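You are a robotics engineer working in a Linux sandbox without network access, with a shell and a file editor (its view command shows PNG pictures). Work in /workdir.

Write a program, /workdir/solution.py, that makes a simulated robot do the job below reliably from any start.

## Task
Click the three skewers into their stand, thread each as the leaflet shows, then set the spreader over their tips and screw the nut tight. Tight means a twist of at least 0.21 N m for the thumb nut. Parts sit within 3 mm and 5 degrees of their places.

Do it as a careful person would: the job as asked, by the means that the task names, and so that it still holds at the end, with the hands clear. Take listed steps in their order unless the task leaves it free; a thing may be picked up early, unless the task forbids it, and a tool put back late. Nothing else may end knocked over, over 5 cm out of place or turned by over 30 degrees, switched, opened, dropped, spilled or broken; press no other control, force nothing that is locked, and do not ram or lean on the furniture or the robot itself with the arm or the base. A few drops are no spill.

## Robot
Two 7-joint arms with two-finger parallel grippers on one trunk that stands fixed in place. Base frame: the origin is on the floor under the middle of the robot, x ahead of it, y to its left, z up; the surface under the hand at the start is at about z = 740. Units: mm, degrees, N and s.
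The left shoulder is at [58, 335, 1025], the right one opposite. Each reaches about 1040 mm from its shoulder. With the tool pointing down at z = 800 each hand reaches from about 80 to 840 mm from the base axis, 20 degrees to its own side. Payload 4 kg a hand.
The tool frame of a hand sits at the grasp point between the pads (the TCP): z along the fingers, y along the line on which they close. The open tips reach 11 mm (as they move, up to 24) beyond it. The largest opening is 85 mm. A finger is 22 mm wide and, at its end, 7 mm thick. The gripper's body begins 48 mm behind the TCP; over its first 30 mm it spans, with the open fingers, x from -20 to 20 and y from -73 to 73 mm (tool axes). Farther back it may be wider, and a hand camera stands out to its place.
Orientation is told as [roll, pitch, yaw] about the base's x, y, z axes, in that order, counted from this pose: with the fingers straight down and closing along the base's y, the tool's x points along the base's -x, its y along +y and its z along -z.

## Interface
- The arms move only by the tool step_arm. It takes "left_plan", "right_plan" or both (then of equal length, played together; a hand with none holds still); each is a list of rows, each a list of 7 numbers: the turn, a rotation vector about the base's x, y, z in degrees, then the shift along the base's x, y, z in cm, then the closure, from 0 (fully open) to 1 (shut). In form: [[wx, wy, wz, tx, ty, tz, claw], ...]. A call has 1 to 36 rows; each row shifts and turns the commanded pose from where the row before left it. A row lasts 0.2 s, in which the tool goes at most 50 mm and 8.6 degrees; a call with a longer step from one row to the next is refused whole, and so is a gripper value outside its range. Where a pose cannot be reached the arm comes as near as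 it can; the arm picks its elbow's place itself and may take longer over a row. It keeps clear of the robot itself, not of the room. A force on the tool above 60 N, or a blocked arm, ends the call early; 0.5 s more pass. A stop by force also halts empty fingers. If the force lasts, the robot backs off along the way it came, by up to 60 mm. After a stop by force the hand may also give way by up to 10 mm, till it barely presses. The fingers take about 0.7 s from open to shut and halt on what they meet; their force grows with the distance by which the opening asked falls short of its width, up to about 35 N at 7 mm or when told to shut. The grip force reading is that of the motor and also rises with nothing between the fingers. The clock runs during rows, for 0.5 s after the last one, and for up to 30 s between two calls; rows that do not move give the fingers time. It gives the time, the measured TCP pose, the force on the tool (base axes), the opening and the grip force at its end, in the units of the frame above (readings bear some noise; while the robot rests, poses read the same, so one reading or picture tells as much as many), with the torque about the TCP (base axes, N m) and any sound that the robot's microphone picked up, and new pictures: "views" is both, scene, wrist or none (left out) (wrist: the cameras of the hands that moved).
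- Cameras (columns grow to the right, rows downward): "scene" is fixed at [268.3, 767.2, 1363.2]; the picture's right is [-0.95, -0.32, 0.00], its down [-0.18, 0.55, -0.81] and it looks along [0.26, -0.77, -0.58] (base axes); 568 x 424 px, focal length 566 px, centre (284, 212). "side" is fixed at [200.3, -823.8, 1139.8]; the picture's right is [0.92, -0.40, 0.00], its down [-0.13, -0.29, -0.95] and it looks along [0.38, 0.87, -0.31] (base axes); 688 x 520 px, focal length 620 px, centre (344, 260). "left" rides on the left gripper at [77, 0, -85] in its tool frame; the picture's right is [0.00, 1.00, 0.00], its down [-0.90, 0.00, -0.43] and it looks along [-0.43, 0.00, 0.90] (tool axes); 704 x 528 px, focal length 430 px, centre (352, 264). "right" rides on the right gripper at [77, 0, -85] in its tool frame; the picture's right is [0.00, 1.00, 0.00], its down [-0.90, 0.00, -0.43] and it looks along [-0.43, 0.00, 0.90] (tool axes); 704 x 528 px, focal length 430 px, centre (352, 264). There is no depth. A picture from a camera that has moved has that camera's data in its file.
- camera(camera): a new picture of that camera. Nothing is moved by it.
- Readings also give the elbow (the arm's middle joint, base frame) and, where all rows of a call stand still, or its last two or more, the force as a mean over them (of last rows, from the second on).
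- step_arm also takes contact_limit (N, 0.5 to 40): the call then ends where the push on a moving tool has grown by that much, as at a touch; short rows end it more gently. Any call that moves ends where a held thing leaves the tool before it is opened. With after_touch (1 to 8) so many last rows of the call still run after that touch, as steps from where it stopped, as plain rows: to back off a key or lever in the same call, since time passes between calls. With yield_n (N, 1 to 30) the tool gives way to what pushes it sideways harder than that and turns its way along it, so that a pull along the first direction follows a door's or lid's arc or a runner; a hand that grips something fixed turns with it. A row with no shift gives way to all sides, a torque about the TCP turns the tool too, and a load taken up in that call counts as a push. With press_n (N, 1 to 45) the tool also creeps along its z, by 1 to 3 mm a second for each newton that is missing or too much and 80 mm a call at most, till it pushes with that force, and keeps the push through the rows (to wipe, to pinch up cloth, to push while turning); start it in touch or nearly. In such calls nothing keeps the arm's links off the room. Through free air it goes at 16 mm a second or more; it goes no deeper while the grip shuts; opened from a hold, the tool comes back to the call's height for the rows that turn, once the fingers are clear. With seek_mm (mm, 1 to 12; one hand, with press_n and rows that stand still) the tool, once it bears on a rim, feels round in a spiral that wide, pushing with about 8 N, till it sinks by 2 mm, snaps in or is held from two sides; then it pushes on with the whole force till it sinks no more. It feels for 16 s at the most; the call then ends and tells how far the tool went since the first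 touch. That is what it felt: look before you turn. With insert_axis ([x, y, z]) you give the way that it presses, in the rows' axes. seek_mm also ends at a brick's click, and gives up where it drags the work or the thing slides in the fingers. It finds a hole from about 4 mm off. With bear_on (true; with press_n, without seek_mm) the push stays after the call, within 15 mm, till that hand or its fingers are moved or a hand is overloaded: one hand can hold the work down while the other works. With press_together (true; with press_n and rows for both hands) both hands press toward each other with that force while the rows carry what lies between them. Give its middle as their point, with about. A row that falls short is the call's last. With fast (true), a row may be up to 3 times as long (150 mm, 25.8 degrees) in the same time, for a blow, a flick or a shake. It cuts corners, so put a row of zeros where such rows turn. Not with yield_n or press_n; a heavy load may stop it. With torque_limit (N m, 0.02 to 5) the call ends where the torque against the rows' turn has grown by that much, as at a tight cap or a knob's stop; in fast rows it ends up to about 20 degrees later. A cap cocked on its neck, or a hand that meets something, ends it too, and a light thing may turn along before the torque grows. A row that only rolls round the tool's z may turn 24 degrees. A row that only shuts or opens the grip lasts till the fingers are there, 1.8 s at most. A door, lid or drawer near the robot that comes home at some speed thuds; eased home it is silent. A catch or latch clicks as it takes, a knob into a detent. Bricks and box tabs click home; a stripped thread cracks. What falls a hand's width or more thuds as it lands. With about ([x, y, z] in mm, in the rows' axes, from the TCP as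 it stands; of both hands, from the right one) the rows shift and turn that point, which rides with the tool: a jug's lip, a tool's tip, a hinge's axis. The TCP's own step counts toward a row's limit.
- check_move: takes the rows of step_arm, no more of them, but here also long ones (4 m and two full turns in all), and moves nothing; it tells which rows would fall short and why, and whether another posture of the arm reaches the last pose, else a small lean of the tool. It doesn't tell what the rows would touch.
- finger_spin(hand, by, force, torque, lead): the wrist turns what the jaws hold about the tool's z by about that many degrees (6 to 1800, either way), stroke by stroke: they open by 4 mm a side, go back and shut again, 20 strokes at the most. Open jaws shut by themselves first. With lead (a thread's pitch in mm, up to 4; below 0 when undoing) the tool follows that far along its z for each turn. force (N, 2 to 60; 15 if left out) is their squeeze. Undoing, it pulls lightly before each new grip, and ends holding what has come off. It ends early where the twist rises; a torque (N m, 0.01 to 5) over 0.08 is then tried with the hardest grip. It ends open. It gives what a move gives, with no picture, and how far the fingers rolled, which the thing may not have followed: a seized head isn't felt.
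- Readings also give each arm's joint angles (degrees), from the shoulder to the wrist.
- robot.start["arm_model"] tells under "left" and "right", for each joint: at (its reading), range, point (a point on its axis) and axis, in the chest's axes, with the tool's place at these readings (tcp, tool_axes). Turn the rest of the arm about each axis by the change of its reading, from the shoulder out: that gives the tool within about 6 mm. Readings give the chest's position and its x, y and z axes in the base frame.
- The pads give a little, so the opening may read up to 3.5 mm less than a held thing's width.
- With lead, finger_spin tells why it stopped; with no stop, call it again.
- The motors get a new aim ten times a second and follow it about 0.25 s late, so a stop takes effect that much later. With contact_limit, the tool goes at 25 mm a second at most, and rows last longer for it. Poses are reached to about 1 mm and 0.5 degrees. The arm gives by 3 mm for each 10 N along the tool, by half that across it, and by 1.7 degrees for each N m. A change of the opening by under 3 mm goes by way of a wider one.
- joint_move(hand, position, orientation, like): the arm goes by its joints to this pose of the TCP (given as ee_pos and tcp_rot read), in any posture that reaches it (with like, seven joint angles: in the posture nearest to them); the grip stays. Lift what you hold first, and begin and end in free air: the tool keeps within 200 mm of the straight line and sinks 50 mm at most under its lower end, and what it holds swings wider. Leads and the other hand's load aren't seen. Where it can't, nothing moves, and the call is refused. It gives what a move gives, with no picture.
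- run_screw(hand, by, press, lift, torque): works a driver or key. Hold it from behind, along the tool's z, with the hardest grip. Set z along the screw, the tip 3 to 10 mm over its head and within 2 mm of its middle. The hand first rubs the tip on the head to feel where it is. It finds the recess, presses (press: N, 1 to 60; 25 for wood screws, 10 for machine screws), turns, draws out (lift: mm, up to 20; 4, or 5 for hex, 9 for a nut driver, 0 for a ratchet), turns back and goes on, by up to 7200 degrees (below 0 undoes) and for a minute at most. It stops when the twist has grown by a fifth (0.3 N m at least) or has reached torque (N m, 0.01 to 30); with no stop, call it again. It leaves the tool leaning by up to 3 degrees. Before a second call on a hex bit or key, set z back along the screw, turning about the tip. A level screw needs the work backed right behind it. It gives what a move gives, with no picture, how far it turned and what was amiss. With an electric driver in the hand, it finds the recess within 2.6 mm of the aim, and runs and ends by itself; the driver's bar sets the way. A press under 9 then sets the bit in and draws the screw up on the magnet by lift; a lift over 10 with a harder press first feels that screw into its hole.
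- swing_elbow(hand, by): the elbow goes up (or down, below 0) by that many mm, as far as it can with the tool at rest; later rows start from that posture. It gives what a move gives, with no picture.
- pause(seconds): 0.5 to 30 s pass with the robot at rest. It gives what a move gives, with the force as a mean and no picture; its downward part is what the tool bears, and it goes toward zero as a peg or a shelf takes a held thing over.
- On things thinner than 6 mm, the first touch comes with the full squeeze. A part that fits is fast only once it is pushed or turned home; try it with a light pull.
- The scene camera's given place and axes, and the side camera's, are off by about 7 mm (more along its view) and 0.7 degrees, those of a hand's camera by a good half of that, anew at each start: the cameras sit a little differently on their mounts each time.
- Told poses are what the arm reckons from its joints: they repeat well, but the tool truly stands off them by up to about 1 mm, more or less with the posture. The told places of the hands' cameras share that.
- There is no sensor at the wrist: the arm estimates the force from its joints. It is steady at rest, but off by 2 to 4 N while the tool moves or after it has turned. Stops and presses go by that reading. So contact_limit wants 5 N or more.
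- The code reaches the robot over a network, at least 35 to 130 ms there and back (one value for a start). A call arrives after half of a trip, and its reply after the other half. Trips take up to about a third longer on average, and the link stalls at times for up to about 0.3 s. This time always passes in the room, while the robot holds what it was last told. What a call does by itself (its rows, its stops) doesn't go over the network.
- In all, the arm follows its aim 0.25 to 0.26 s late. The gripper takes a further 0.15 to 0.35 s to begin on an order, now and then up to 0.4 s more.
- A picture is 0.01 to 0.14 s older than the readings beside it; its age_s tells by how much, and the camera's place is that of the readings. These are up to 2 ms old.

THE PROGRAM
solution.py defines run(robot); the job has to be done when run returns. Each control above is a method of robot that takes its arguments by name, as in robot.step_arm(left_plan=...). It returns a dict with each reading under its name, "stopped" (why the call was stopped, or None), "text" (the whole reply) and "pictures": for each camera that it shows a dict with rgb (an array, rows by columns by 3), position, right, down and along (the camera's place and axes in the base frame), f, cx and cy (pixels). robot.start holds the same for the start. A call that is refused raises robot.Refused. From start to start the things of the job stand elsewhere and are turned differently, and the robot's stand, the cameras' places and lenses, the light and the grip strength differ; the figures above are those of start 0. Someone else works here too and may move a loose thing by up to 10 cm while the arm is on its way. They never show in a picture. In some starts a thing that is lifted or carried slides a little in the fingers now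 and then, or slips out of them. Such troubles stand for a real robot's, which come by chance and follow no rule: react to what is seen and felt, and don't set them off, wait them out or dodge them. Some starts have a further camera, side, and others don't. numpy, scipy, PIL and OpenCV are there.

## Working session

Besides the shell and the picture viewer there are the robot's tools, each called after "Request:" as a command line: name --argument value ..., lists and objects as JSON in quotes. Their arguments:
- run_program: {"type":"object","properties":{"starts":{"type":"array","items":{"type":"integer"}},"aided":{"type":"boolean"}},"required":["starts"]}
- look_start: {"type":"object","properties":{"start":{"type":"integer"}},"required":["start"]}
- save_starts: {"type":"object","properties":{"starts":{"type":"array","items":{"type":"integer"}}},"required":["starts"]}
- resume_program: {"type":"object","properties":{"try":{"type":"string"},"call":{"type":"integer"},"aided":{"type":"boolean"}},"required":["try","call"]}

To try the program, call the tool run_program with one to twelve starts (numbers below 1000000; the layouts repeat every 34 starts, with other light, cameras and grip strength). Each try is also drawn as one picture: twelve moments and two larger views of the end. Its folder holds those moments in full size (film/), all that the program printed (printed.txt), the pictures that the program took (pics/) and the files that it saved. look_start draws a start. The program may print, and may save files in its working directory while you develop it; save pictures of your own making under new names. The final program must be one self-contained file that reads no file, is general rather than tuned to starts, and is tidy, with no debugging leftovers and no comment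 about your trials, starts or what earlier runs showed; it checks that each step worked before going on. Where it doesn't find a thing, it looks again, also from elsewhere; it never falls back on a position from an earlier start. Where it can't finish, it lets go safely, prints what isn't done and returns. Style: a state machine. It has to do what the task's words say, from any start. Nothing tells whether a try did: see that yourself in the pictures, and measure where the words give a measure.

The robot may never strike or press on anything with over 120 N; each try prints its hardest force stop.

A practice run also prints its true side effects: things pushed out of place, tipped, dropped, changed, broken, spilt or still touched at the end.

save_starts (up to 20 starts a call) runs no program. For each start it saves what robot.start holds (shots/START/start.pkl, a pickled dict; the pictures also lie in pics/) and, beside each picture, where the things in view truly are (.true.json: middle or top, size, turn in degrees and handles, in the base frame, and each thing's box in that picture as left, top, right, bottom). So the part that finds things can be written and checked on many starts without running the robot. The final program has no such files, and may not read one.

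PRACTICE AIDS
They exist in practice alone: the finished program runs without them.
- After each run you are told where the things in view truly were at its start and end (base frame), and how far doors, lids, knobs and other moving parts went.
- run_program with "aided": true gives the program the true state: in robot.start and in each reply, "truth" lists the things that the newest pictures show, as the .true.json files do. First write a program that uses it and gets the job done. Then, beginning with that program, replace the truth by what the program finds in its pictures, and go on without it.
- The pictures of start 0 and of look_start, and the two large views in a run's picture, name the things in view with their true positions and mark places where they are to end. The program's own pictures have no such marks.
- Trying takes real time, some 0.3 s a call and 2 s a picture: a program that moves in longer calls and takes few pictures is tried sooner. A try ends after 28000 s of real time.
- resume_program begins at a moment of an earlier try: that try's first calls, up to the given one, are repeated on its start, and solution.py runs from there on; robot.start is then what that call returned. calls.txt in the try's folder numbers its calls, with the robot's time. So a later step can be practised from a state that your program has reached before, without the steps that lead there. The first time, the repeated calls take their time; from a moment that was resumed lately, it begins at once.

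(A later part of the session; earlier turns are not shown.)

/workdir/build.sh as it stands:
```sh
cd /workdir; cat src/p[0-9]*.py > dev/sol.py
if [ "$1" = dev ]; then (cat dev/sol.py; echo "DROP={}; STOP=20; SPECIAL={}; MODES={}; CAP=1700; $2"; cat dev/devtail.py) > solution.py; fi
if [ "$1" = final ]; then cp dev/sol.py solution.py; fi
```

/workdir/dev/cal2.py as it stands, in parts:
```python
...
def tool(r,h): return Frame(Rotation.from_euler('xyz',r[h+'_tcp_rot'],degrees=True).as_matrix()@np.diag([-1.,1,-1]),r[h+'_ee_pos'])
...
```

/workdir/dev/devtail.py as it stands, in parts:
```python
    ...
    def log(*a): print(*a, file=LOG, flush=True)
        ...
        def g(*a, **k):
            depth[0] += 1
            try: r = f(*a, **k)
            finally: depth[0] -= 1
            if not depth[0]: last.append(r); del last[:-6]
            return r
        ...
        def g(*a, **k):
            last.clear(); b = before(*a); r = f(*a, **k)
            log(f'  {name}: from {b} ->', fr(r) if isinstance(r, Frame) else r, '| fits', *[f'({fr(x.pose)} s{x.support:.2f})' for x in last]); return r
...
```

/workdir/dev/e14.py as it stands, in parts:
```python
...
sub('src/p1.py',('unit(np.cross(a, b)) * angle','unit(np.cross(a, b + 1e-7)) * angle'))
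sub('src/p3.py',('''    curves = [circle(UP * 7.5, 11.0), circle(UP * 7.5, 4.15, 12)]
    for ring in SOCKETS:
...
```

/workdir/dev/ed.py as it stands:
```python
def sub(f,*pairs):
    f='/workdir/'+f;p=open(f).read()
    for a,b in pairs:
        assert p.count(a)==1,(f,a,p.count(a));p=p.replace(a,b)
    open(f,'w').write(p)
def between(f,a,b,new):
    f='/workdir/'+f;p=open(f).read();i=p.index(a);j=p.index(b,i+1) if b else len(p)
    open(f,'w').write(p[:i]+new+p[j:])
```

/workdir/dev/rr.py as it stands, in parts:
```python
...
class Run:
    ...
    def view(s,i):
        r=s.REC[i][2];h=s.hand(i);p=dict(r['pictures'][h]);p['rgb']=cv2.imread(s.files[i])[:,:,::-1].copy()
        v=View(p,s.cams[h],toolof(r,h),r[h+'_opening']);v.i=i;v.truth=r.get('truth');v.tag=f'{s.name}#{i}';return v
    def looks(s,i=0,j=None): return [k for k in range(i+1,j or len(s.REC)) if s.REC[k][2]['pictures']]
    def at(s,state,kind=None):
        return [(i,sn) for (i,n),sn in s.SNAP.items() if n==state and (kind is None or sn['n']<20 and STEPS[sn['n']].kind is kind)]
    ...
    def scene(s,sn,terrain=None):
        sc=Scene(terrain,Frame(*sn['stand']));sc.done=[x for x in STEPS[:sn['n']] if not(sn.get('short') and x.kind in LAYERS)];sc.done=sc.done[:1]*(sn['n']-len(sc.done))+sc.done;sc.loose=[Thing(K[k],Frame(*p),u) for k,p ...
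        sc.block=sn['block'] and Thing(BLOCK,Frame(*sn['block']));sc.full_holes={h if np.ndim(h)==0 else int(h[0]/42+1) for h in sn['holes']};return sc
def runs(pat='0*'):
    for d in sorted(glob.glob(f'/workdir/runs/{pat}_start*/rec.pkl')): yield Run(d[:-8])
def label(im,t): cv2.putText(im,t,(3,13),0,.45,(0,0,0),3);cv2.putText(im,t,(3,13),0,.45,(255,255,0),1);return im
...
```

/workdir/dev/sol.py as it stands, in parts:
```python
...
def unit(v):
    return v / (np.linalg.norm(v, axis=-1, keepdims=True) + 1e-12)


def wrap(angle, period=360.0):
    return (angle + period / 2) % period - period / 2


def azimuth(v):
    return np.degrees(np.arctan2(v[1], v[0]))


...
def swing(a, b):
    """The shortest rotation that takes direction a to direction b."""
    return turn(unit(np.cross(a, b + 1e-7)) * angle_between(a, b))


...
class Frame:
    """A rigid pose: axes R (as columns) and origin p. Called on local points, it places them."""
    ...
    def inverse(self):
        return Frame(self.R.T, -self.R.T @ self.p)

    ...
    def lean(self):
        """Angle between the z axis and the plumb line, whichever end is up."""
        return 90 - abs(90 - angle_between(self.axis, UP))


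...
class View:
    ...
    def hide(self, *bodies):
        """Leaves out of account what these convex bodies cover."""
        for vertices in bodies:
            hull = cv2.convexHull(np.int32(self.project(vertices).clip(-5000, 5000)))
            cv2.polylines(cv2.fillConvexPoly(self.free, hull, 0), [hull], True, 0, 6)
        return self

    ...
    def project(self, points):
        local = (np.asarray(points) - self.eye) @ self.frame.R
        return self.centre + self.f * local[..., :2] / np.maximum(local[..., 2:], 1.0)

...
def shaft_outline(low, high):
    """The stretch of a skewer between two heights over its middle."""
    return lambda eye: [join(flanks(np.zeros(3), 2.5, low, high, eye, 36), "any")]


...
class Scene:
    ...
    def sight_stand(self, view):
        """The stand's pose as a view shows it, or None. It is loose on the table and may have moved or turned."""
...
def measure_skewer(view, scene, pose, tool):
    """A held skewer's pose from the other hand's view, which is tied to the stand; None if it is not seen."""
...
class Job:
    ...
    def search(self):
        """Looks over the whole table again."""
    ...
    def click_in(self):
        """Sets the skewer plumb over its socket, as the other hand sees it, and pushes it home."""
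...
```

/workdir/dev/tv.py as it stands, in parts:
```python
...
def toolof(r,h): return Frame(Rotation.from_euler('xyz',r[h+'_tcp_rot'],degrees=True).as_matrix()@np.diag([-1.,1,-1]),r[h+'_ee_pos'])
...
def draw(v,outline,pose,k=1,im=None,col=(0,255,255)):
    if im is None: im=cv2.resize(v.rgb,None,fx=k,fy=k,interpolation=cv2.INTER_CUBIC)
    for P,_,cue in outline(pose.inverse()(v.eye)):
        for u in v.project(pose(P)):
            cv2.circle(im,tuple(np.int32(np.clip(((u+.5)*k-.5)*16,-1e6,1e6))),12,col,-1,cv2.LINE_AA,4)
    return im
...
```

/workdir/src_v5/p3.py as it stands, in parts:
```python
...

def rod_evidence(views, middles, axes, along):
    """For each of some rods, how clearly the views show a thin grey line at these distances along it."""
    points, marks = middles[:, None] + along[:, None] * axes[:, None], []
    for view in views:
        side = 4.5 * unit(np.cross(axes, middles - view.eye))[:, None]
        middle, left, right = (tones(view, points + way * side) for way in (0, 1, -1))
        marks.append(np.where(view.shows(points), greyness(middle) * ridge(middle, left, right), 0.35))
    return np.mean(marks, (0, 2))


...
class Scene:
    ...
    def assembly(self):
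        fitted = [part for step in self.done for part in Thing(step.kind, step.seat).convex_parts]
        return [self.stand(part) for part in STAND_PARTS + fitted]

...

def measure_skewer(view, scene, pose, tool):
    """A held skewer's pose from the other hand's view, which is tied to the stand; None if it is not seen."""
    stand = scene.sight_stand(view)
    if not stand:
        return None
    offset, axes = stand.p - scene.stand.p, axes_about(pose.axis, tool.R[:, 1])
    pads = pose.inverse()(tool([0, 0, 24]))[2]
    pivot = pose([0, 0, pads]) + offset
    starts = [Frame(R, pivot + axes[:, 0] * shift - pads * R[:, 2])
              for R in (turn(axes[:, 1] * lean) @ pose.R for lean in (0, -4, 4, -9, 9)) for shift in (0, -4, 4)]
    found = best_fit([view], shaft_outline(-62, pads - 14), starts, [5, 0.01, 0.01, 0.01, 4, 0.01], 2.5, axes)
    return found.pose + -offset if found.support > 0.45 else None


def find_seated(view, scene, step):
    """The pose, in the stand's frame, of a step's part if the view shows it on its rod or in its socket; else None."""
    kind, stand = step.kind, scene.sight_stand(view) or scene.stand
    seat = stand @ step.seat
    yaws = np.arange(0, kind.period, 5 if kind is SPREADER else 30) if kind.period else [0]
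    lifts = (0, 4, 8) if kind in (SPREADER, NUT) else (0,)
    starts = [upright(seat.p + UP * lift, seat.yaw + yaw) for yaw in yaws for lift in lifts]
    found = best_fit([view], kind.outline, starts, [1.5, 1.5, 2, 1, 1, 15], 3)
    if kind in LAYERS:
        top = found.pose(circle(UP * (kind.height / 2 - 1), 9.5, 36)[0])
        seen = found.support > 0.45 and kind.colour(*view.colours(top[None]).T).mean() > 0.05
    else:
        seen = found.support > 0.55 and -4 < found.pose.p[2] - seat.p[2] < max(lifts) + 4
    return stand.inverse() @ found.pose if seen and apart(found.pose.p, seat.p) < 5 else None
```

View /workdir/view/a.png

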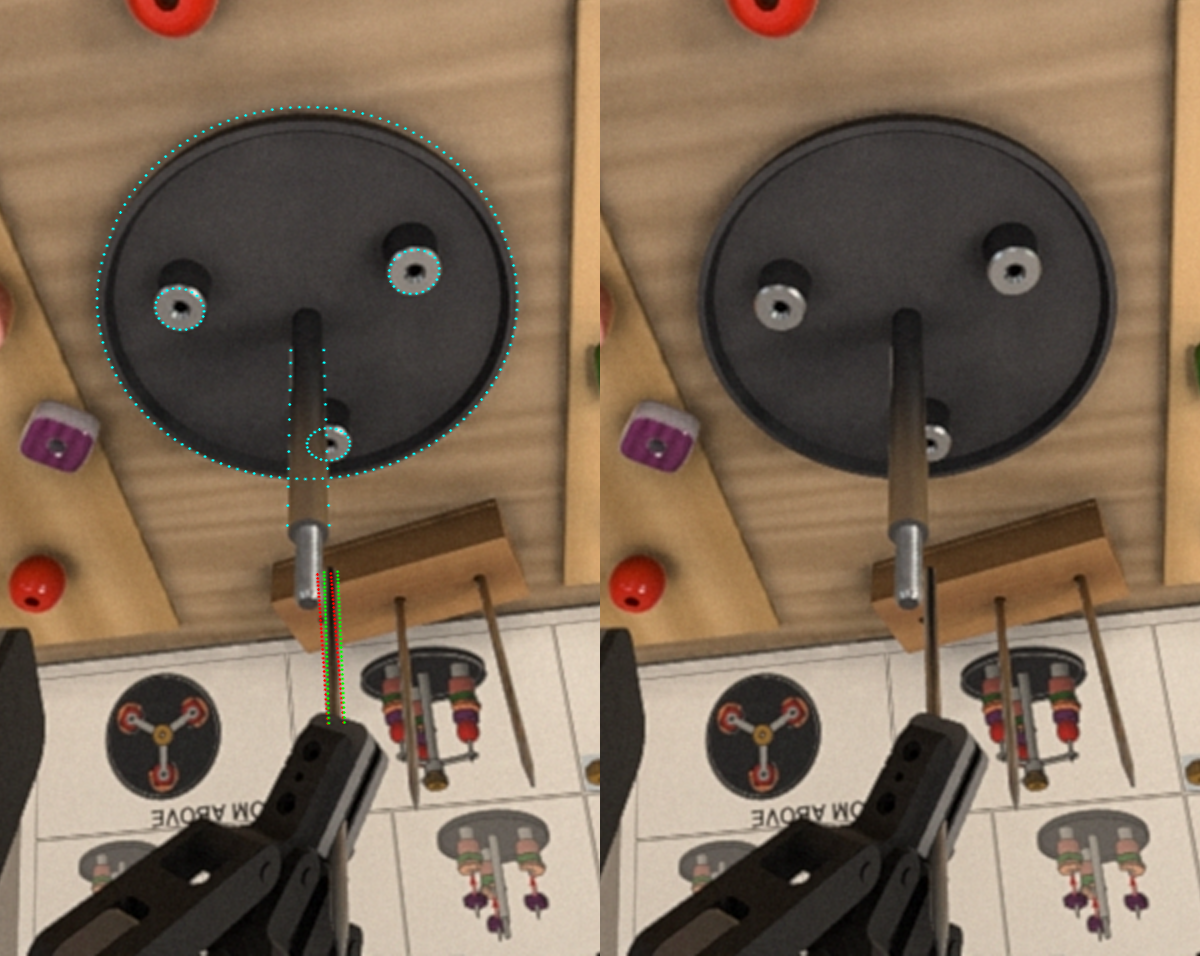

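```bash
cd /workdir/dev && cat > t71.py <<'E'
import glob,re,sys
for f in sorted(glob.glob('/workdir/runs/01[2-9]_*/log.txt')):
    t=open(f).read()
    for m in re.finditer(r'== click_in.*?(?=\n== )',t,re.S):
        b=m.group(0);ms=re.search(r'measure_skewer: from (.*?) yaw \S+ lean (\S+).*?-> (.*?) \| fits.*s([\d.]+)\)',b)
        if not ms: continue
        look=re.search(r'#(\d+) \S+ \w n3 views',b).group(1)
        seek=re.search(r"first touch': '(.*?)'",b);lean=re.search(r'lean (\S+)',ms.group(3))
        if seek or 'SETBACK' in b or not lean or float(lean.group(1))>1.8: print(f.split('/')[3],look,'lean',lean and lean.group(1),'s',ms.group(4),'seek',seek and seek.group(1),'FAIL'*('SETBACK' in b))
        else: print('ok',end=' ')
E
python t71.py | sed -E 's/(ok )+/ok.. /' | head -70; python t71.py | grep -o ok | wc -l
```

```text
ok.. 012_start240 56 lean 3.2 s 0.80 seek [-0.1, 0.4, -0.8] 
012_start240 77 lean 3.9 s 0.95 seek None 
ok.. 012_start252 53 lean 3.2 s 0.73 seek None 
ok.. 012_start256 51 lean 2.6 s 0.87 seek None 
012_start256 71 lean 2.6 s 0.95 seek None 
012_start260 32 lean 0.2 s 0.72 seek [-2.7, 0.2, -3.9] FAIL
ok.. 012_start266 72 lean 2.5 s 0.90 seek None 
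ok.. 012_start268 53 lean 2.2 s 0.90 seek None 
ok.. 013_start273 32 lean 3.2 s 0.82 seek [4.3, -7.1, -19.8] 
ok.. 013_start273 75 lean 2.9 s 0.91 seek None 
ok.. 013_start276 72 lean 2.1 s 0.95 seek None 
013_start289 32 lean 0.1 s 0.79 seek [0.3, -3.8, -20.0] 
013_start289 82 lean 3.0 s 0.93 seek None 
013_start289 103 lean 2.2 s 0.78 seek None 
ok.. 013_start290 51 lean 2.5 s 0.72 seek None 
013_start290 71 lean 3.9 s 0.90 seek None 
013_start292 32 lean 2.5 s 0.77 seek [0.2, -2.0, -18.5] 
ok.. 013_start300 52 lean 2.7 s 0.92 seek [0.0, 1.0, -0.7] 
013_start300 73 lean 2.8 s 0.95 seek None 
ok.. 013_start302 52 lean 1.8 s 0.87 seek [-0.5, 0.4, -0.8] 
ok.. 014_start274 72 lean 4.9 s 0.71 seek None 
ok.. 014_start275 32 lean 2.4 s 0.64 seek None 
014_start275 52 lean 3.4 s 0.77 seek None 
014_start275 72 lean 3.1 s 0.92 seek None 
ok.. 014_start278 32 lean 3.7 s 0.68 seek None 
ok.. 014_start278 74 lean 2.4 s 0.92 seek None 
014_start279 62 lean 0.8 s 0.77 seek [0.9, -0.2, -0.9] 
014_start279 83 lean 2.9 s 0.89 seek None 
014_start279 103 lean 2.7 s 0.96 seek None 
014_start280 194 lean 2.0 s 0.72 seek [0.3, 1.1, -3.1] FAIL
014_start280 214 lean 4.6 s 0.79 seek None 
ok.. 014_start281 33 lean 2.8 s 0.65 seek [1.6, -7.3, -20.0] 
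ok.. 014_start282 71 lean 3.0 s 0.91 seek None 
ok.. 014_start283 51 lean 2.3 s 0.75 seek None 
014_start283 71 lean 2.2 s 0.92 seek None 
ok.. 015_start306 71 lean 2.3 s 0.95 seek None 
ok.. 015_start309 73 lean 2.0 s 0.93 seek None 
ok.. 015_start311 51 lean 3.3 s 0.90 seek None 
015_start311 71 lean 3.4 s 0.92 seek None 
ok.. 015_start313 52 lean 3.4 s 0.86 seek None 
015_start313 72 lean 2.8 s 0.96 seek None 
015_start316 33 lean 2.1 s 0.67 seek [-0.4, -0.3, -18.0] 
015_start316 54 lean 0.9 s 0.65 seek [-1.1, 0.9, -0.8] 
015_start316 75 lean 2.0 s 0.85 seek None 
015_start317 32 lean 0.3 s 0.71 seek [0.7, -0.2, -1.5] FAIL
ok.. 015_start317 92 lean 2.6 s 0.93 seek None 
ok.. 015_start321 72 lean 2.1 s 0.79 seek None 
ok.. 015_start322 53 lean 3.9 s 0.84 seek None 
ok.. 015_start327 32 lean 1.4 s 0.59 seek [-0.6, 3.5, -18.4] 
015_start327 53 lean 3.6 s 0.81 seek [0.2, 0.2, -0.8] 
015_start327 74 lean 2.8 s 0.88 seek None 
015_start330 30 lean 4.5 s 0.67 seek [-1.7, -5.1, -18.2] FAIL
015_start330 50 lean 1.0 s 0.62 seek [-0.9, -5.0, -16.6] FAIL
015_start330 122 lean 4.7 s 0.88 seek [0.9, 0.6, -1.1] FAIL
015_start330 256 lean 1.8 s 0.74 seek [3.1, -1.7, -22.6] 
ok.. 015_start334 32 lean 0.1 s 0.51 seek [2.8, 3.1, -19.8] 
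ok.. 015_start334 73 lean 2.2 s 0.91 seek None 
73
```

```bash
cd /workdir/dev && cat > t72.py <<'E'
from rr import *
ims=[]
for r in runs(sys.argv[1]):
  for i,sn in r.at('click_in')[:3]:
    j=r.looks(i)[0];v=r.view(j);sc=r.scene(sn);tool=toolof(r.REC[j-2][2],sn['side']);pose=tool@Frame(*sn['hold']).inverse()
    st=sc.sight_stand(v);p=measure_skewer(v,sc,pose,tool) or pose;off=st.p-sc.stand.p
    im=draw(v,shaft_outline(-62,0),p+off,3,None,(255,0,0));draw(v,shaft_outline(-62,0),pose+off,3,im,(0,255,0))
    u=v.project((pose+off)([0,0,-20]))*3
    ims.append(label(cv2.getRectSubPix(im,(110,380),(float(round(u[0])),float(round(u[1])))),f'{r.name} {p.lean:.1f}'))
    print(v.tag,off,round(azimuth(pose.p-v.eye)),round(wrap(azimuth(tool.R[:,1]),180)),end=' | ')
ims+=[0*ims[0]]*(-len(ims)%12)
cv2.imwrite('/workdir/view/a.png',np.vstack([np.hstack(ims[k:k+12]) for k in range(0,len(ims),12)])[:,:,::-1])
E
python t72.py 015
```

```text
306#31 [ 4.22 -1.5   0.  ] 10 -15 | 306#51 [3.92 1.64 0.  ] 70 60 | 306#71 [3.07 3.21 0.  ] 80 75 | 309#33 [ 3.35 -0.99  0.  ] 0 -15 | 309#53 [2.53 1.75 0.  ] 70 61 | 309#73 [2.48 3.13 0.  ] 75 60 | 311#31 [-1.85 -0.28  0.  ] 5 -5 | 311#51 [0.15 0.83 0.  ] 70 70 | 311#71 [-0.07 -1.15  0.  ] 75 70 | 313#32 [ 1.44 -0.93  0.  ] 10 0 | 313#52 [ 1.16 -0.4   0.  ] 64 60 | 313#72 [1.14 0.37 0.  ] 79 75 | 316#33 [-0.51  0.35  0.  ] -4 0 | 316#54 [-0.4  -1.27  0.  ] 65 60 | 316#75 [-1.36 -2.2   0.  ] 75 75 | 317#32 [ 1.73 -0.59  0.  ] 5 -15 | 317#52 [1.13 0.76 0.  ] 80 75 | 317#72 [1.03 0.45 0.  ] 65 60 | 321#32 [ 0.87 -1.05  0.  ] 51 0 | 321#52 [1.55 0.76 0.  ] 66 60 | 321#72 [0.58 1.96 0.  ] -66 -60 | 322#33 [ 2.8 -0.1  0. ] 15 -15 | 322#53 [1.76 3.17 0.  ] 70 60 | 322#73 [-0.6  -0.31  0.  ] 80 75 | 325#32 [ 0.33 -0.95  0.  ] 0 -11 | 325#52 [0.86 0.48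 0.  ] -74 -71 | 325#72 [ 0.81 -0.73  0.  ] -69 -71 | 327#32 [-0.14 -2.27  0.  ] 5 0 | 327#53 [1.41 0.47 0.  ] 65 60 | 327#74 [1.19 1.18 0.  ] 81 75 | 330#30 [1.51 2.66 0.  ] -8 15 | 330#50 [2.06 2.96 0.  ] -8 0 | 330#122 [3.62 2.16 0.  ] -9 14 | 334#32 [0.53 2.84 0.  ] -11 -31 | 334#53 [2.13 2.11 0.  ] -111 74 | 334#73 [2.69 2.76 0.  ] 74 59 | 
```

View /workdir/view/a.png

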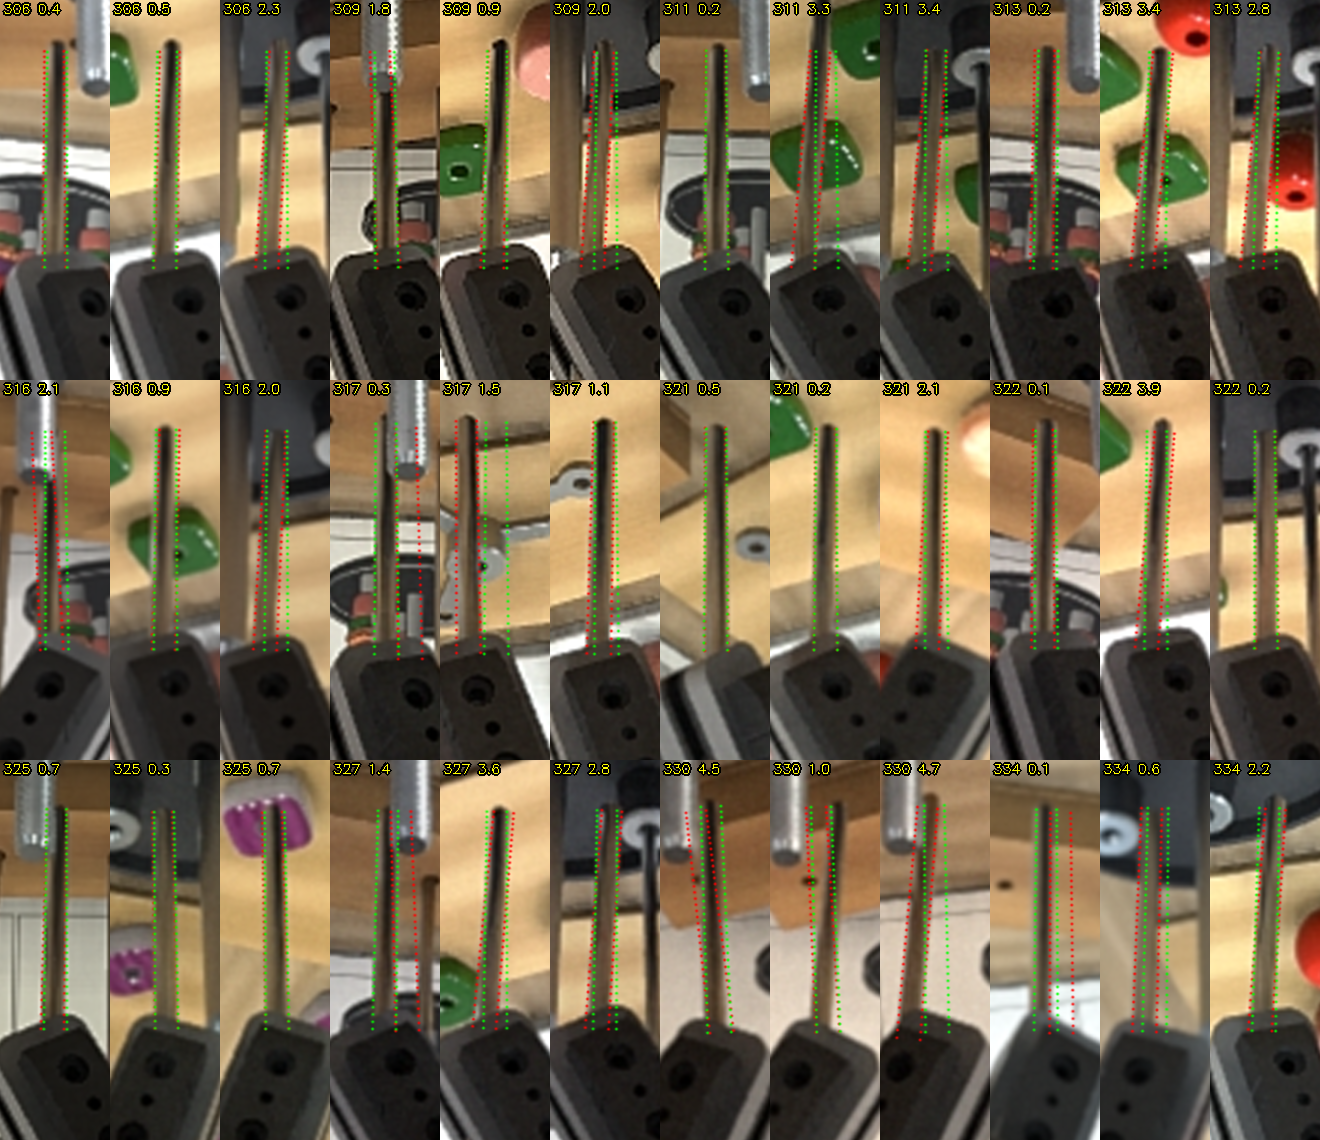

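```bash
cd /workdir && for x in "015_start330 122" "015_start317 32" "014_start280 194" "012_start260 32" "015_start316 54" "015_start327 53"; do set -- $x; echo "-- $x"; grep -A5 "^   #$2 " runs/$1/log.txt | tail -5 | sed -E 's/ \| fits.*//' | cut -c1-330; done; cd dev; python - <<'E'
from rr import *
for s,i in ((330,125),(317,35),(280,197),(316,57)):
    r=Run(s);print(s,r.REC[i][2]['stopped'],r.REC[i][2].get('heard'))
E
```

```text
-- 015_start330 122
  measure_skewer: from [ 682.4 -103.5  901.7] yaw 74.4 lean 0.3 TRUE  -> [ 684.  -109.9  901.7] yaw 74.5 lean 4.7
   #123 367.1 r n1 [680.8, -100.2, 906.4] F [0.0, 0.9, -0.4] op 4.9 j [ -5  64 -47  43  15  79  82] 
   #124 370.1 r n17 contact_limit=8 [680.9, -99.9, 860.9] F [1.1, -1.2, 1.5] op 4.9 j [ -6  66 -47  47  17  74  83] {'stopped': 'stopped in row 12 (right hand): the force on the tool change'}
   #125 387.3 r n5 press_n=10 seek_mm=4 insert_axis=[0, 0, -1] [682.5, -99.0, 860.0] F [-3.9, -1.7, 7.9] op 4.3 j [ -5  66 -46  47  17  73  82] {'the right tool went since the first touch': '[0.9, 0.6, -1.1]'}
!! SETBACK the skewer did not click in
-- 015_start317 32
  measure_skewer: from [632.8   1.1 900.7] yaw -60.2 lean 0.3 TRUE  -> [634.2   6.2 900.7] yaw -60.2 lean 0.3
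   #33 88.4 l n1 [631.7, -1.1, 907.1] F [1.1, 0.1, -1.5] op 4.8 j [  6  58 -42  50  16  73  71] 
   #34 91.5 l n17 contact_limit=8 [632.2, -1.2, 857.8] F [-0.4, -1.2, 1.4] op 4.8 j [  5  61 -41  54  17  67  72] {'stopped': 'stopped in row 13 (left hand): the force on the tool changed'}
   #35 108.7 l n5 press_n=10 seek_mm=4 insert_axis=[0, 0, -1] [632.9, -1.4, 856.2] F [-2.8, -2.4, 8.4] op 4.8 j [  6  62 -40  53  16  68  73] {'the left tool went since the first touch': '[0.7, -0.2, -1.5]'}
!! SETBACK the skewer did not click in
-- 014_start280 194
  measure_skewer: from [622.   48.1 901.2] yaw -107.9 lean 0.1 TRUE  -> [621.2  45.8 901.2] yaw -107.9 lean 2.0
   #195 636.7 l n1 [630.4, 71.8, 891.5] F [-1.0, 1.6, -0.7] op 4.7 j [ -8  67 -21  54 -39  82 -61] 
   #196 639.9 l n17 contact_limit=8 [629.9, 71.8, 841.8] F [1.9, 1.2, 2.0] op 4.7 j [ -8  72 -20  53 -39  79 -58] {'stopped': 'stopped in row 13 (left hand): the force on the tool changed'}
   #197 657.1 l n5 press_n=10 seek_mm=4 insert_axis=[0, 0, -1] [630.5, 72.7, 838.5] F [1.1, 1.8, 8.0] op 4.7 j [ -7  73 -20  51 -38  82 -58] {'the left tool went since the first touch': '[0.3, 1.1, -3.1]'}
!! SETBACK the skewer did not click in
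-- 012_start260 32
  measure_skewer: from [681.7  51.9 901.1] yaw -59.7 lean 0.4 TRUE  -> [682.4  54.5 901.1] yaw -59.7 lean 0.2
   #33 99.9 l n1 [682.4, 53.1, 906.8] F [-1.2, -0.3, -0.1] op 4.8 j [  2  63 -32  39   0  79  87] 
   #34 103.2 l n17 contact_limit=8 [683.1, 53.5, 856.7] F [0.8, -0.7, 0.8] op 4.8 j [  1  66 -31  43   0  73  89] {'stopped': 'stopped in row 13 (left hand): the force on the tool changed'}
   #35 120.4 l n5 press_n=10 seek_mm=4 insert_axis=[0, 0, -1] [680.6, 53.7, 852.9] F [2.9, -4.2, 6.6] op 5.2 j [  0  65 -32  45   0  72  91] {'the left tool went since the first touch': '[-2.7, 0.2, -3.9]'}
!! SETBACK the skewer did not click in
-- 015_start316 54
  measure_skewer: from [555.   94.3 902.4] yaw 14.7 lean 0.3 TRUE  -> [555.3  94.1 902.4] yaw 14.7 lean 0.9
   #55 141.3 l n1 [551.3, 96.8, 907.3] F [0.7, -3.1, 1.5] op 4.7 j [ 18  27  -7 102   3  28   2] 
   #56 144.8 l n17 contact_limit=8 [552.0, 96.3, 854.3] F [-1.1, 0.6, -1.8] op 4.7 j [ 19  32  -6 106   4  20   1] {'stopped': 'stopped in row 14 (left hand): the force on the tool changed'}
   #57 147.4 l n5 press_n=10 seek_mm=4 insert_axis=[0, 0, -1] [550.6, 97.6, 837.2] F [0.3, -1.5, -1.2] op 4.7 j [ 19  34  -6 107   4  16   1] {'stopped': 'stopped in row 5 (left hand): it sank and bears again, or is', 'the left tool went since the first touch': '[-1.1, 0.9, -0.8]', 'heard': 'snap'}
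   #58 148.6 l n1 [550.6, 97.6, 837.1] F [0.9, -2.1, -0.8] op 14.8 j [ 19  34  -6 107   4  16   1] 
-- 015_start327 53
  measure_skewer: from [575.6  86.3 901.7] yaw 14.9 lean 0.1 TRUE  -> [577.6  85.1 901.7] yaw 14.8 lean 3.6
   #54 143.2 l n1 [567.9, 91.2, 906.3] F [-0.5, 0.3, -0.8] op 4.8 j [ 14  26 -10 112   7   7   0] 
   #55 146.4 l n17 contact_limit=8 [569.0, 90.9, 854.2] F [-0.4, -0.2, 0.1] op 4.8 j [ 17  33  -7 115   7  -1   0] {'stopped': 'stopped in row 13 (left hand): the force on the tool changed'}
   #56 149.0 l n5 press_n=10 seek_mm=4 insert_axis=[0, 0, -1] [568.4, 91.2, 836.8] F [0.1, 0.9, 0.6] op 4.8 j [ 18  35  -6 116   7  -5   0] {'stopped': 'stopped in row 5 (left hand): it sank and bears again, or is', 'the left tool went since the first touch': '[0.2, 0.2, -0.8]', 'heard': 'snap'}
   #57 150.2 l n1 [568.3, 91.2, 836.8] F [-0.3, 0.6, 1.1] op 14.7 j [ 18  35  -6 116   7  -5   0] 
330 None None
317 None None
280 None None
316 stopped in row 5 (left hand): it sank and bears again, or is held from two sides; the commanded pose is now the measured one snap
```

```bash
cd /workdir && cat > dev/e15.py <<'E'
from ed import *
between('src/p3.py','def measure_skewer','def find_seated','''def measure_skewer(view, scene, pose, tool):
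    """A held skewer's pose from the other hand's view, which is tied to the stand; None if it is not seen."""
    stand = scene.sight_stand(view)
    if not stand:
        return None
    offset, sideways = stand.p - scene.stand.p, unit(np.cross(tool.R[:, 1], pose.axis))
    view.hide(*(part + offset for part in scene.assembly()))
    pads = pose.inverse()(tool([0, 0, 24]))[2]
    slides, slopes = np.mgrid[-11:11.1:0.4, -0.3:0.3:0.006].reshape(2, -1, 1)
    axes = unit(pose.axis + slopes * sideways)
    middles = pose([0, 0, pads]) + slides * sideways - pads * axes
    score = rod_evidence([view], middles + offset, axes, np.linspace(-62, pads - 14, 50), 3)
    likely = np.exp(40 * score - abs(slides[:, 0]) / 4 - abs(slopes[:, 0]) * 10)
    likely *= (abs(slides - slides[likely.argmax()]) < 2.5)[:, 0] & (abs(slopes - slopes[likely.argmax()]) < 0.06)[:, 0]
    middle, axis = (np.average(values, 0, likely) for values in (middles, axes))
    global SC; SC = score.max(), np.median(score)
    return Frame(swing(pose.axis, axis) @ pose.R, middle) if score.max() > 0.4 else None


''')
sub('src/p3.py',('def rod_evidence(views, middles, axes, along):','def rod_evidence(views, middles, axes, along, beside=4.5):'),('side = 4.5 * unit','side = beside * unit'))
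E
cat dev/ed.py; cd dev && python e15.py && cd .. && sh build.sh && cd dev && sed -i "s/{r.name} {p.lean:.1f}/{r.name} {p.lean:.1f} {sol.SC[0]:.2f}/; s/^    print.*//" t72.py && python t72.py 015
```

```text
def sub(f,*pairs):
    f='/workdir/'+f;p=open(f).read()
    for a,b in pairs:
        assert p.count(a)==1,(f,a,p.count(a));p=p.replace(a,b)
    open(f,'w').write(p)
def between(f,a,b,new):
    f='/workdir/'+f;p=open(f).read();i=p.index(a);j=p.index(b,i+1) if b else len(p)
    open(f,'w').write(p[:i]+new+p[j:])
```

View /workdir/view/a.png

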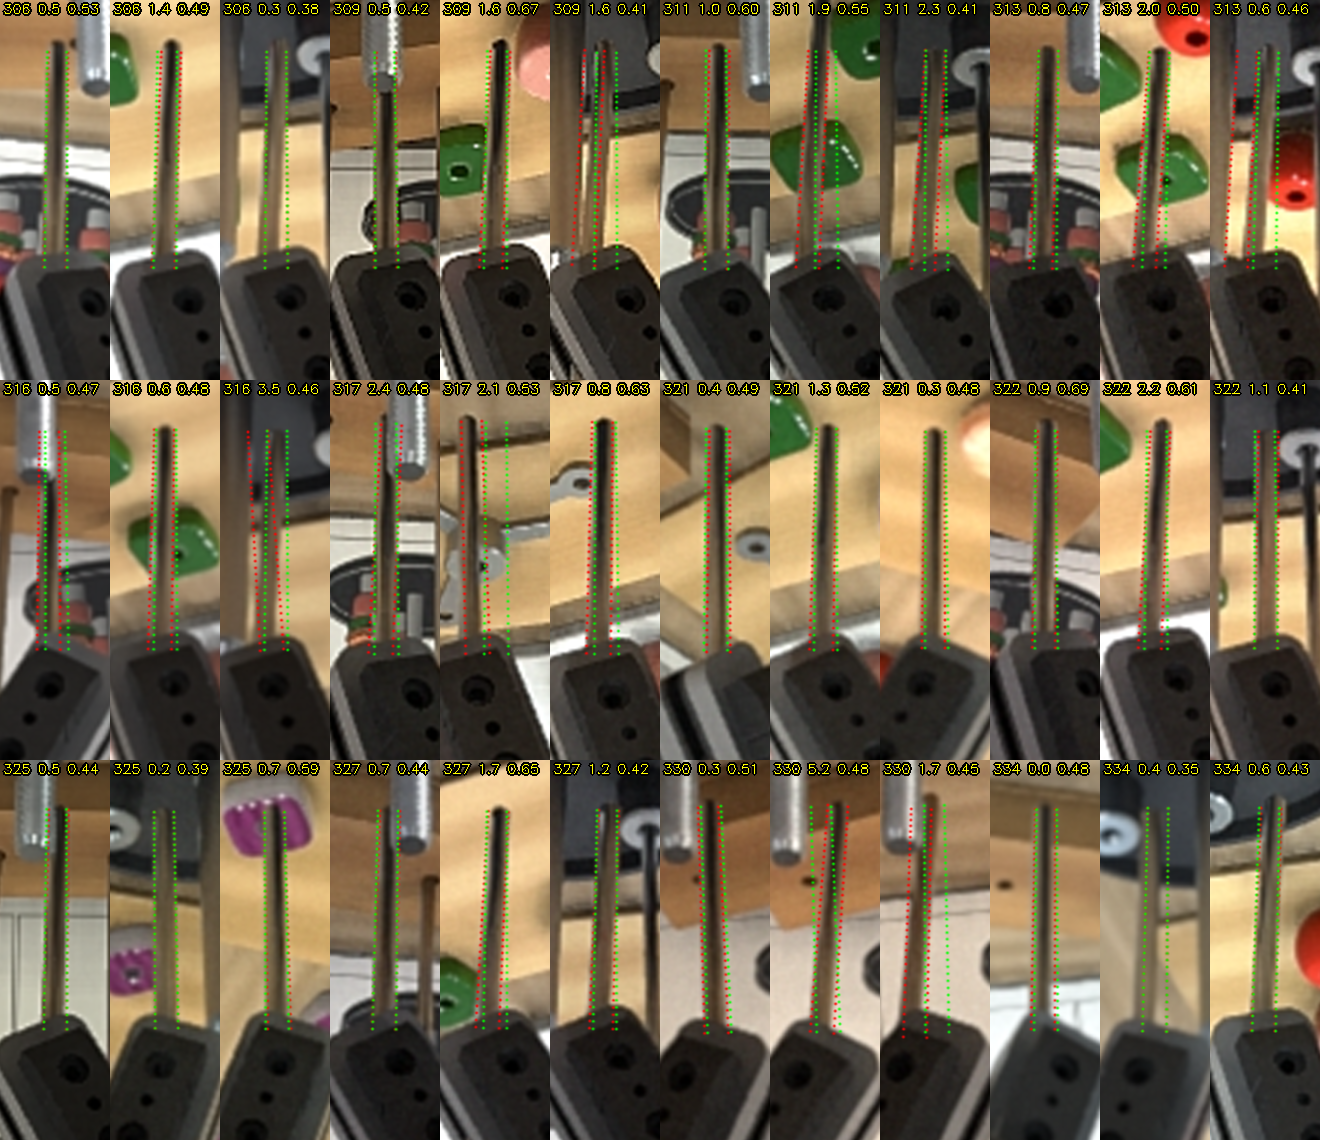

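```bash
cd /workdir/dev && cat > t73.py <<'E'
# outcome of every take that was not a plain cheap grasp
import glob,re,sys,numpy as np
num=lambda s:np.array([float(x) for x in re.findall(r'-?[\d.]+',s)])
for f in sorted(glob.glob(f'/workdir/runs/{sys.argv[1]}_*/log.txt')):
    t=open(f).read()
    for m in re.finditer(r'(  measure: [^\n]*\n)== take \[\d+ (\w+)\].*?(?=\n== )\n== (\w+)',t,re.S):
        b=m.group(0);g=re.search(r'grasp (\w+) cost (\S+) \[(.*?)\] yaw (\S+) lean (\S+).*? open (\S+) thing \[(.*?)\] yaw (\S+) lean (\S+)',b)
        if m.group(2)=='skewer' or float(g.group(2))<float(sys.argv[2]) and 'SETBACK' not in b: continue
        tr=re.search(m.group(2)[:4]+r'[^\[]*\[([^\]]*)\]y(\S+)t(\d+)',m.group(1).split('TRUE')[-1]);p=num(g.group(7));tool=num(g.group(3))
        calls=re.findall(r'#(\d+) \S+ \w n\d+ (\S*?) ?\[(.*?)\] F \[(.*?)\] op (\S+)',b);k=[i for i,c in enumerate(calls) if 'contact' in c[1]]
        sb=re.search('SETBACK the (.*)',b)
        print(f.split('start')[1][:3],calls and calls[0][0],m.group(2)[:4],g.group(1)[0],'c',g.group(2)[:4],'tl',g.group(5)[:-2],'dy',round((float(g.group(4))-float(g.group(8)))%180),'l',g.group(9)[:-2],'d',round(np.hypot(*(tool-p)[:2])),'err',tr and np.round(p-num(tr.group(1))).astype(int),tr and 't'+tr.group(3),
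              'M'*('MAKESHIFT' in b),k and 'dz %.0f'%(num(calls[k[0]][2])[2]-tool[2]),k and [c[4] for c in calls[k[0]+1:]][:2],sb.group(1)[:22] if sb else m.group(3))
E
python t73.py 014 8 | sed "s/'//g; s/  */ /g"
```

```text
275 171 saus l c 21.1 tl 20 dy 120 l 89 d 12 err [-1 -2 -1] t90 dz -0 [] shove
275 180 saus l c 23.8 tl 20 dy 141 l 88 d 12 err [ 0 -1 0] t90 dz 0 [] shove
275 189 saus l c 25.1 tl 45 dy 83 l 75 d 20 err [1 0 0] t76 M dz -0 [21.3, 58.5] fingers did not get ho
275 215 saus l c 22.2 tl 30 dy 93 l 89 d 25 err [0 0 1] t90 M dz -1 [20.9, 20.9] set_down
275 305 pepp l c 10.8 tl 40 dy 150 l 0 d 7 err [-1 -1 0] t0 dz -0 [0.0, 55.5] fingers did not get ho
275 339 pepp r c 23.3 tl 40 dy 148 l 0 d 15 err [0 0 0] t0 dz 2 [] shove
275 351 pepp l c 11.9 tl 49 dy 0 l 12 d 11 err [0 0 0] t0 dz 1 [31.9, 31.9] carry
275 457 shri r c 22.0 tl 40 dy 81 l 0 d 15 err [-3 0 0] t0 dz -0 [] shove
275 469 shri l c 23.2 tl 20 dy 103 l 0 d 9 err [-3 1 0] t0 dz -0 [] shove
275 482 shri l c 24.2 tl 40 dy 124 l 0 d 12 err [-3 1 0] t0 dz -0 [] shove
275 494 shri r c 25.5 tl 40 dy 66 l 0 d 15 err [-3 1 0] t0 dz 1 [] shove
275 505 shri r c 24.6 tl 45 dy 84 l 0 d 18 err [-3 1 0] t0 M dz -1 [0.0, 59.3] fingers did not get ho
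275 533 shri r c 27.9 tl 40 dy 54 l 0 d 16 err [-3 2 0] t0 dz -0 [] shove
275 546 shri r c 29.5 tl 60 dy 83 l 0 d 19 err [-3 1 0] t0 M dz 0 [0.0, 59.7] fingers did not get ho
275 572 shri l c 28.7 tl 60 dy 135 l 9 d 40 err [-2 1 -2] t0 dz 0 [] shove
277 233 nut r c 22.5 tl 40 dy 101 l 0 d 16 err None None dz 2 [] shove
277 248 nut r c 23.6 tl 40 dy 81 l 0 d 14 err None None dz 2 [] shove
277 259 nut r c 13.1 tl 40 dy 106 l 0 d 8 err None None dz -1 [29.0, 29.0] carry
277 272 nut l c 21.4 tl 45 dy 177 l 0 d 9 err None None M dz 15 [] fingers met something 
277 294 nut r c 21.0 tl 60 dy 122 l 0 d 13 err None None M dz -0 [30.1, 30.1] set_down
277 306 nut r c 8.07 tl 45 dy 11 l 85 d 20 err None None dz -1 [30.1, 29.7] carry
277 319 nut l c 23.1 tl 45 dy 110 l 0 d 20 err None None M dz -1 [28.3, 28.3] set_down
278 143 saus l c 16.3 tl 30 dy 57 l 0 d 17 err [-2 1 0] t180 M dz 0 [33.3, 33.3] set_down
278 295 shri l c 5.15 tl 23 dy 56 l 23 d 7 err [1 2 2] t175 dz 0 [31.4, 66.2] fingers did not get ho
278 321 shri l c 4.66 tl 14 dy 90 l 7 d 2 err [1 2 0] t175 dz 0 [31.8, 67.0] fingers did not get ho
278 362 shri l c 13.4 tl 19 dy 0 l 19 d 7 err [ 0 3 -1] t151 dz 0 [12.9, 67.0] fingers did not get ho
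278 389 shri l c 14.2 tl 9 dy 96 l 32 d 6 err [1 2 0] t151 dz 0 [39.2, 39.2] carry
278 407 shri r c 17.8 tl 60 dy 5 l 15 d 12 err [-2 0 -1] t13 M dz -0 [35.5, 35.5] set_down
278 508 onio r c 24.5 tl 60 dy 155 l 0 d 22 err [-1 0 0] t180 dz 2 [] shove
278 517 onio r c 24.7 tl 40 dy 174 l 0 d 8 err [-1 0 0] t180 dz 1 [] shove
278 526 onio r c 15.1 tl 30 dy 175 l 0 d 17 err [-1 -1 0] t180 M dz -1 [28.5, 28.5] set_down
281 172 saus r c 9.25 tl 13 dy 42 l 55 d 4 err [-1 0 0] t123 dz -2 [32.7, 32.7] carry
281 200 saus r c 21.9 tl 40 dy 3 l 87 d 15 err [-2 1 0] t90 dz 1 [] shove
281 209 saus r c 23.6 tl 40 dy 23 l 87 d 16 err [-1 0 0] t90 dz 1 [] shove
281 221 saus l c 24.8 tl 40 dy 146 l 89 d 43 err [-1 0 0] t90 dz 1 [] shove
281 231 saus r c 25.3 tl 40 dy 17 l 88 d 14 err [-1 -1 0] t90 dz 0 [] shove
281 240 saus r c 13.0 tl 30 dy 108 l 0 d 4 err [0 1 0] t180 dz 1 [33.7, 33.7] carry
281 314 pepp r c 9.71 tl 37 dy 60 l 7 d 7 err [-1 0 0] t0 dz -0 [32.3, 32.0] carry
281 525 onio l c 14.4 tl 30 dy 164 l 85 d 5 err [-1 1 2] t90 M dz 1 [30.4, 30.4] set_down
281 566 onio r c 23.9 tl 40 dy 121 l 0 d 16 err [-1 -1 0] t0 dz 2 [] shove
281 577 onio r c 24.4 tl 40 dy 99 l 0 d 17 err [1 0 0] t0 dz 2 [] shove
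282 245 pepp l c 15.9 tl 45 dy 37 l 0 d 20 err [1 1 0] t0 M dz 0 [0.0, 56.2] fingers did not get ho
282 271 pepp l c 21.6 tl 20 dy 44 l 0 d 12 err [-1 0 0] t0 dz 1 [] shove
282 280 pepp l c 23.8 tl 40 dy 65 l 0 d 8 err [0 1 0] t0 dz 1 [] shove
282 291 pepp l c 18.1 tl 30 dy 45 l 0 d 17 err [1 1 0] t0 M dz -0 [0.0, 55.9] fingers did not get ho
282 319 pepp l c 25.9 tl 45 dy 43 l 0 d 20 err [0 1 0] t0 M dz 0 [0.0, 56.2] fingers did not get ho
282 343 pepp l c 26.4 tl 20 dy 43 l 0 d 12 err [0 0 0] t0 dz 1 [] shove
282 354 pepp l c 29.9 tl 40 dy 47 l 0 d 7 err [ 0 -1 0] t0 dz 1 [] shove
282 365 pepp l c 24.9 tl 45 dy 45 l 0 d 20 err [0 1 0] t0 M dz -0 [0.0, 56.2] fingers did not get ho
282 390 pepp l c 28.4 tl 40 dy 61 l 0 d 7 err [0 1 0] t0 dz 2 [] shove
282 401 pepp l c 27.4 tl 45 dy 40 l 0 d 20 err [1 1 0] t0 M dz 1 [0.0, 50.7] fingers did not get ho
282 427 pepp l c 33.6 tl 40 dy 63 l 0 d 8 err [0 0 0] t0 dz 1 [] shove
282 436 pepp l c 30.1 tl 30 dy 42 l 0 d 17 err [1 1 0] t0 M dz -0 [0.0, 55.9] fingers did not get ho
282 462 pepp l c 31.4 tl 60 dy 61 l 0 d 21 err [1 1 0] t0 dz 2 [] shove
282 471 pepp l c 24.8 tl 30 dy 15 l 0 d 4 err [0 1 0] t0 dz 0 [30.0, 0.0] pepper left the finger
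282 496 pepp l c 17.0 tl 40 dy 0 l 0 d 7 err [0 1 0] t0 dz 0 [31.8, 31.8] carry
282 524 pepp l c 15.7 tl 15 dy 176 l 10 d 21 err [ 0 0 -1] t11 M dz -0 [30.3, 30.3] set_down
282 548 pepp l c 38.6 tl 40 dy 96 l 0 d 16 err [0 1 0] t0 dz 2 [] shove
282 557 pepp l c 33.1 tl 60 dy 84 l 0 d 22 err [1 1 0] t0 M dz -1 [31.4, 31.4] set_down
283 142 saus l c 22.8 tl 40 dy 1 l 0 d 15 err [ 0 -1 0] t0 dz 2 [] shove
283 153 saus l c 23.9 tl 40 dy 21 l 0 d 16 err [0 0 0] t0 dz 2 [] shove
283 164 saus l c 25.8 tl 40 dy 54 l 0 d 42 err [-1 -2 0] t0 dz -0 [] shove
283 173 saus l c 17.0 tl 45 dy 31 l 0 d 28 err [ 0 -1 0] t0 M dz 0 [0.0, 58.9] fingers did not get ho
283 199 saus l c 26.6 tl 40 dy 80 l 0 d 42 err [0 0 0] t0 dz -1 [] shove
283 208 saus l c 21.3 tl 45 dy 23 l 0 d 28 err [ 0 -1 0] t0 M dz 0 [0.0, 58.3] fingers did not get ho
283 235 saus l c 28.0 tl 40 dy 103 l 0 d 40 err [0 0 0] t0 dz -0 [] shove
283 244 saus l c 29.1 tl 40 dy 60 l 0 d 43 err [ 0 -1 0] t0 dz -0 [] shove
283 253 saus l c 19.5 tl 45 dy 54 l 0 d 28 err [1 1 0] t0 M dz 0 [0.0, 38.9] fingers did not get ho
283 293 saus l c 29.6 tl 40 dy 17 l 0 d 16 err [ 0 -1 0] t0 dz 2 [] shove
283 304 saus l c 29.3 tl 60 dy 80 l 0 d 48 err [0 0 0] t0 dz -0 [] shove
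283 315 saus l c 26.6 tl 45 dy 48 l 0 d 28 err [1 2 0] t0 M dz -2 [0.0, 38.9] fingers did not get ho
283 342 saus l c 31.6 tl 40 dy 59 l 0 d 43 err [0 0 0] t0 dz 0 [] shove
283 351 saus l c 34.3 tl 40 dy 25 l 0 d 16 err [0 0 0] t0 dz 2 [] shove
283 362 saus l c 33.5 tl 40 dy 83 l 0 d 43 err [0 0 0] t0 dz -0 [] shove
283 371 saus l c 29.2 tl 40 dy 164 l 0 d 15 err [1 0 0] t0 dz 2 [] shove
283 380 saus l c 31.6 tl 40 dy 41 l 0 d 14 err [1 0 0] t0 dz 2 [] shove
283 391 saus l c 34.1 tl 40 dy 179 l 0 d 14 err [0 0 0] t0 dz 2 [] shove
284 98 saus l c 0.49 tl 0 dy 169 l 0 d 0 err [-1 0 0] t0 dz 0 [0.0, 59.2] fingers did not get ho
284 260 shri l c 14.4 tl 30 dy 158 l 0 d 4 err [-1 2 0] t0 M dz -1 [0.0, 55.9] fingers did not get ho
284 285 shri l c 18.9 tl 45 dy 4 l 0 d 9 err [1 4 0] t0 M dz -0 [11.5, 63.6] fingers did not get ho
284 326 shri l c 21.7 tl 45 dy 165 l 0 d 8 err [0 2 0] t0 M dz -0 [17.2, 64.8] fingers did not get ho
284 354 shri l c 24.1 tl 45 dy 19 l 0 d 20 err [2 3 0] t0 M dz 0 [0.0, 48.0] fingers did not get ho
285 257 shri l c 17.5 tl 45 dy 162 l 0 d 20 err [-4 -1 0] t0 M dz 0 [0.0, 49.9] fingers did not get ho
285 370 shri l c 27.5 tl 40 dy 177 l 0 d 16 err [-4 -1 0] t0 dz -0 [] shove
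286 279 onio l c 27.0 tl 60 dy 167 l 62 d 48 err [ 1 -4 0] t90 dz -1 [] shove
286 288 onio l c 22.5 tl 40 dy 32 l 86 d 14 err [0 1 3] t90 dz -1 [] shove
286 299 onio l c 25.0 tl 40 dy 139 l 83 d 16 err [ 0 -1 6] t90 dz -0 [] shove
286 332 onio l c 32.3 tl 60 dy 65 l 86 d 47 err [-2 4 -3] t103 dz -1 [] shove
286 342 onio r c 27.3 tl 20 dy 44 l 88 d 39 err [-6 9 2] t103 dz -1 [] shove
286 353 onio r c 30.1 tl 40 dy 130 l 51 d 16 err [-1 -5 -2] t103 dz 1 [] shove
286 385 onio l c 28.8 tl 40 dy 24 l 83 d 16 err [ 2 -1 7] t90 dz 0 [] shove
286 417 onio l c 34.2 tl 60 dy 118 l 89 d 47 err [ 1 -2 1] t103 dz -2 [] shove
286 428 onio l c 37.7 tl 60 dy 98 l 88 d 48 err [ 6 -10 -6] t90 dz 2 [] shove
286 440 onio l c 33.3 tl 40 dy 139 l 85 d 14 err [1 2 0] t90 dz 2 [] shove
286 449 onio l c 27.1 tl 60 dy 110 l 87 d 21 err [ -5 -15 5] t90 dz -0 [] shove
286 458 onio l c 38.9 tl 40 dy 98 l 86 d 16 err None None dz 1 [] shove
286 467 onio l c 40.4 tl 60 dy 99 l 87 d 48 err [ 7 -8 2] t77 dz 0 [] shove
```

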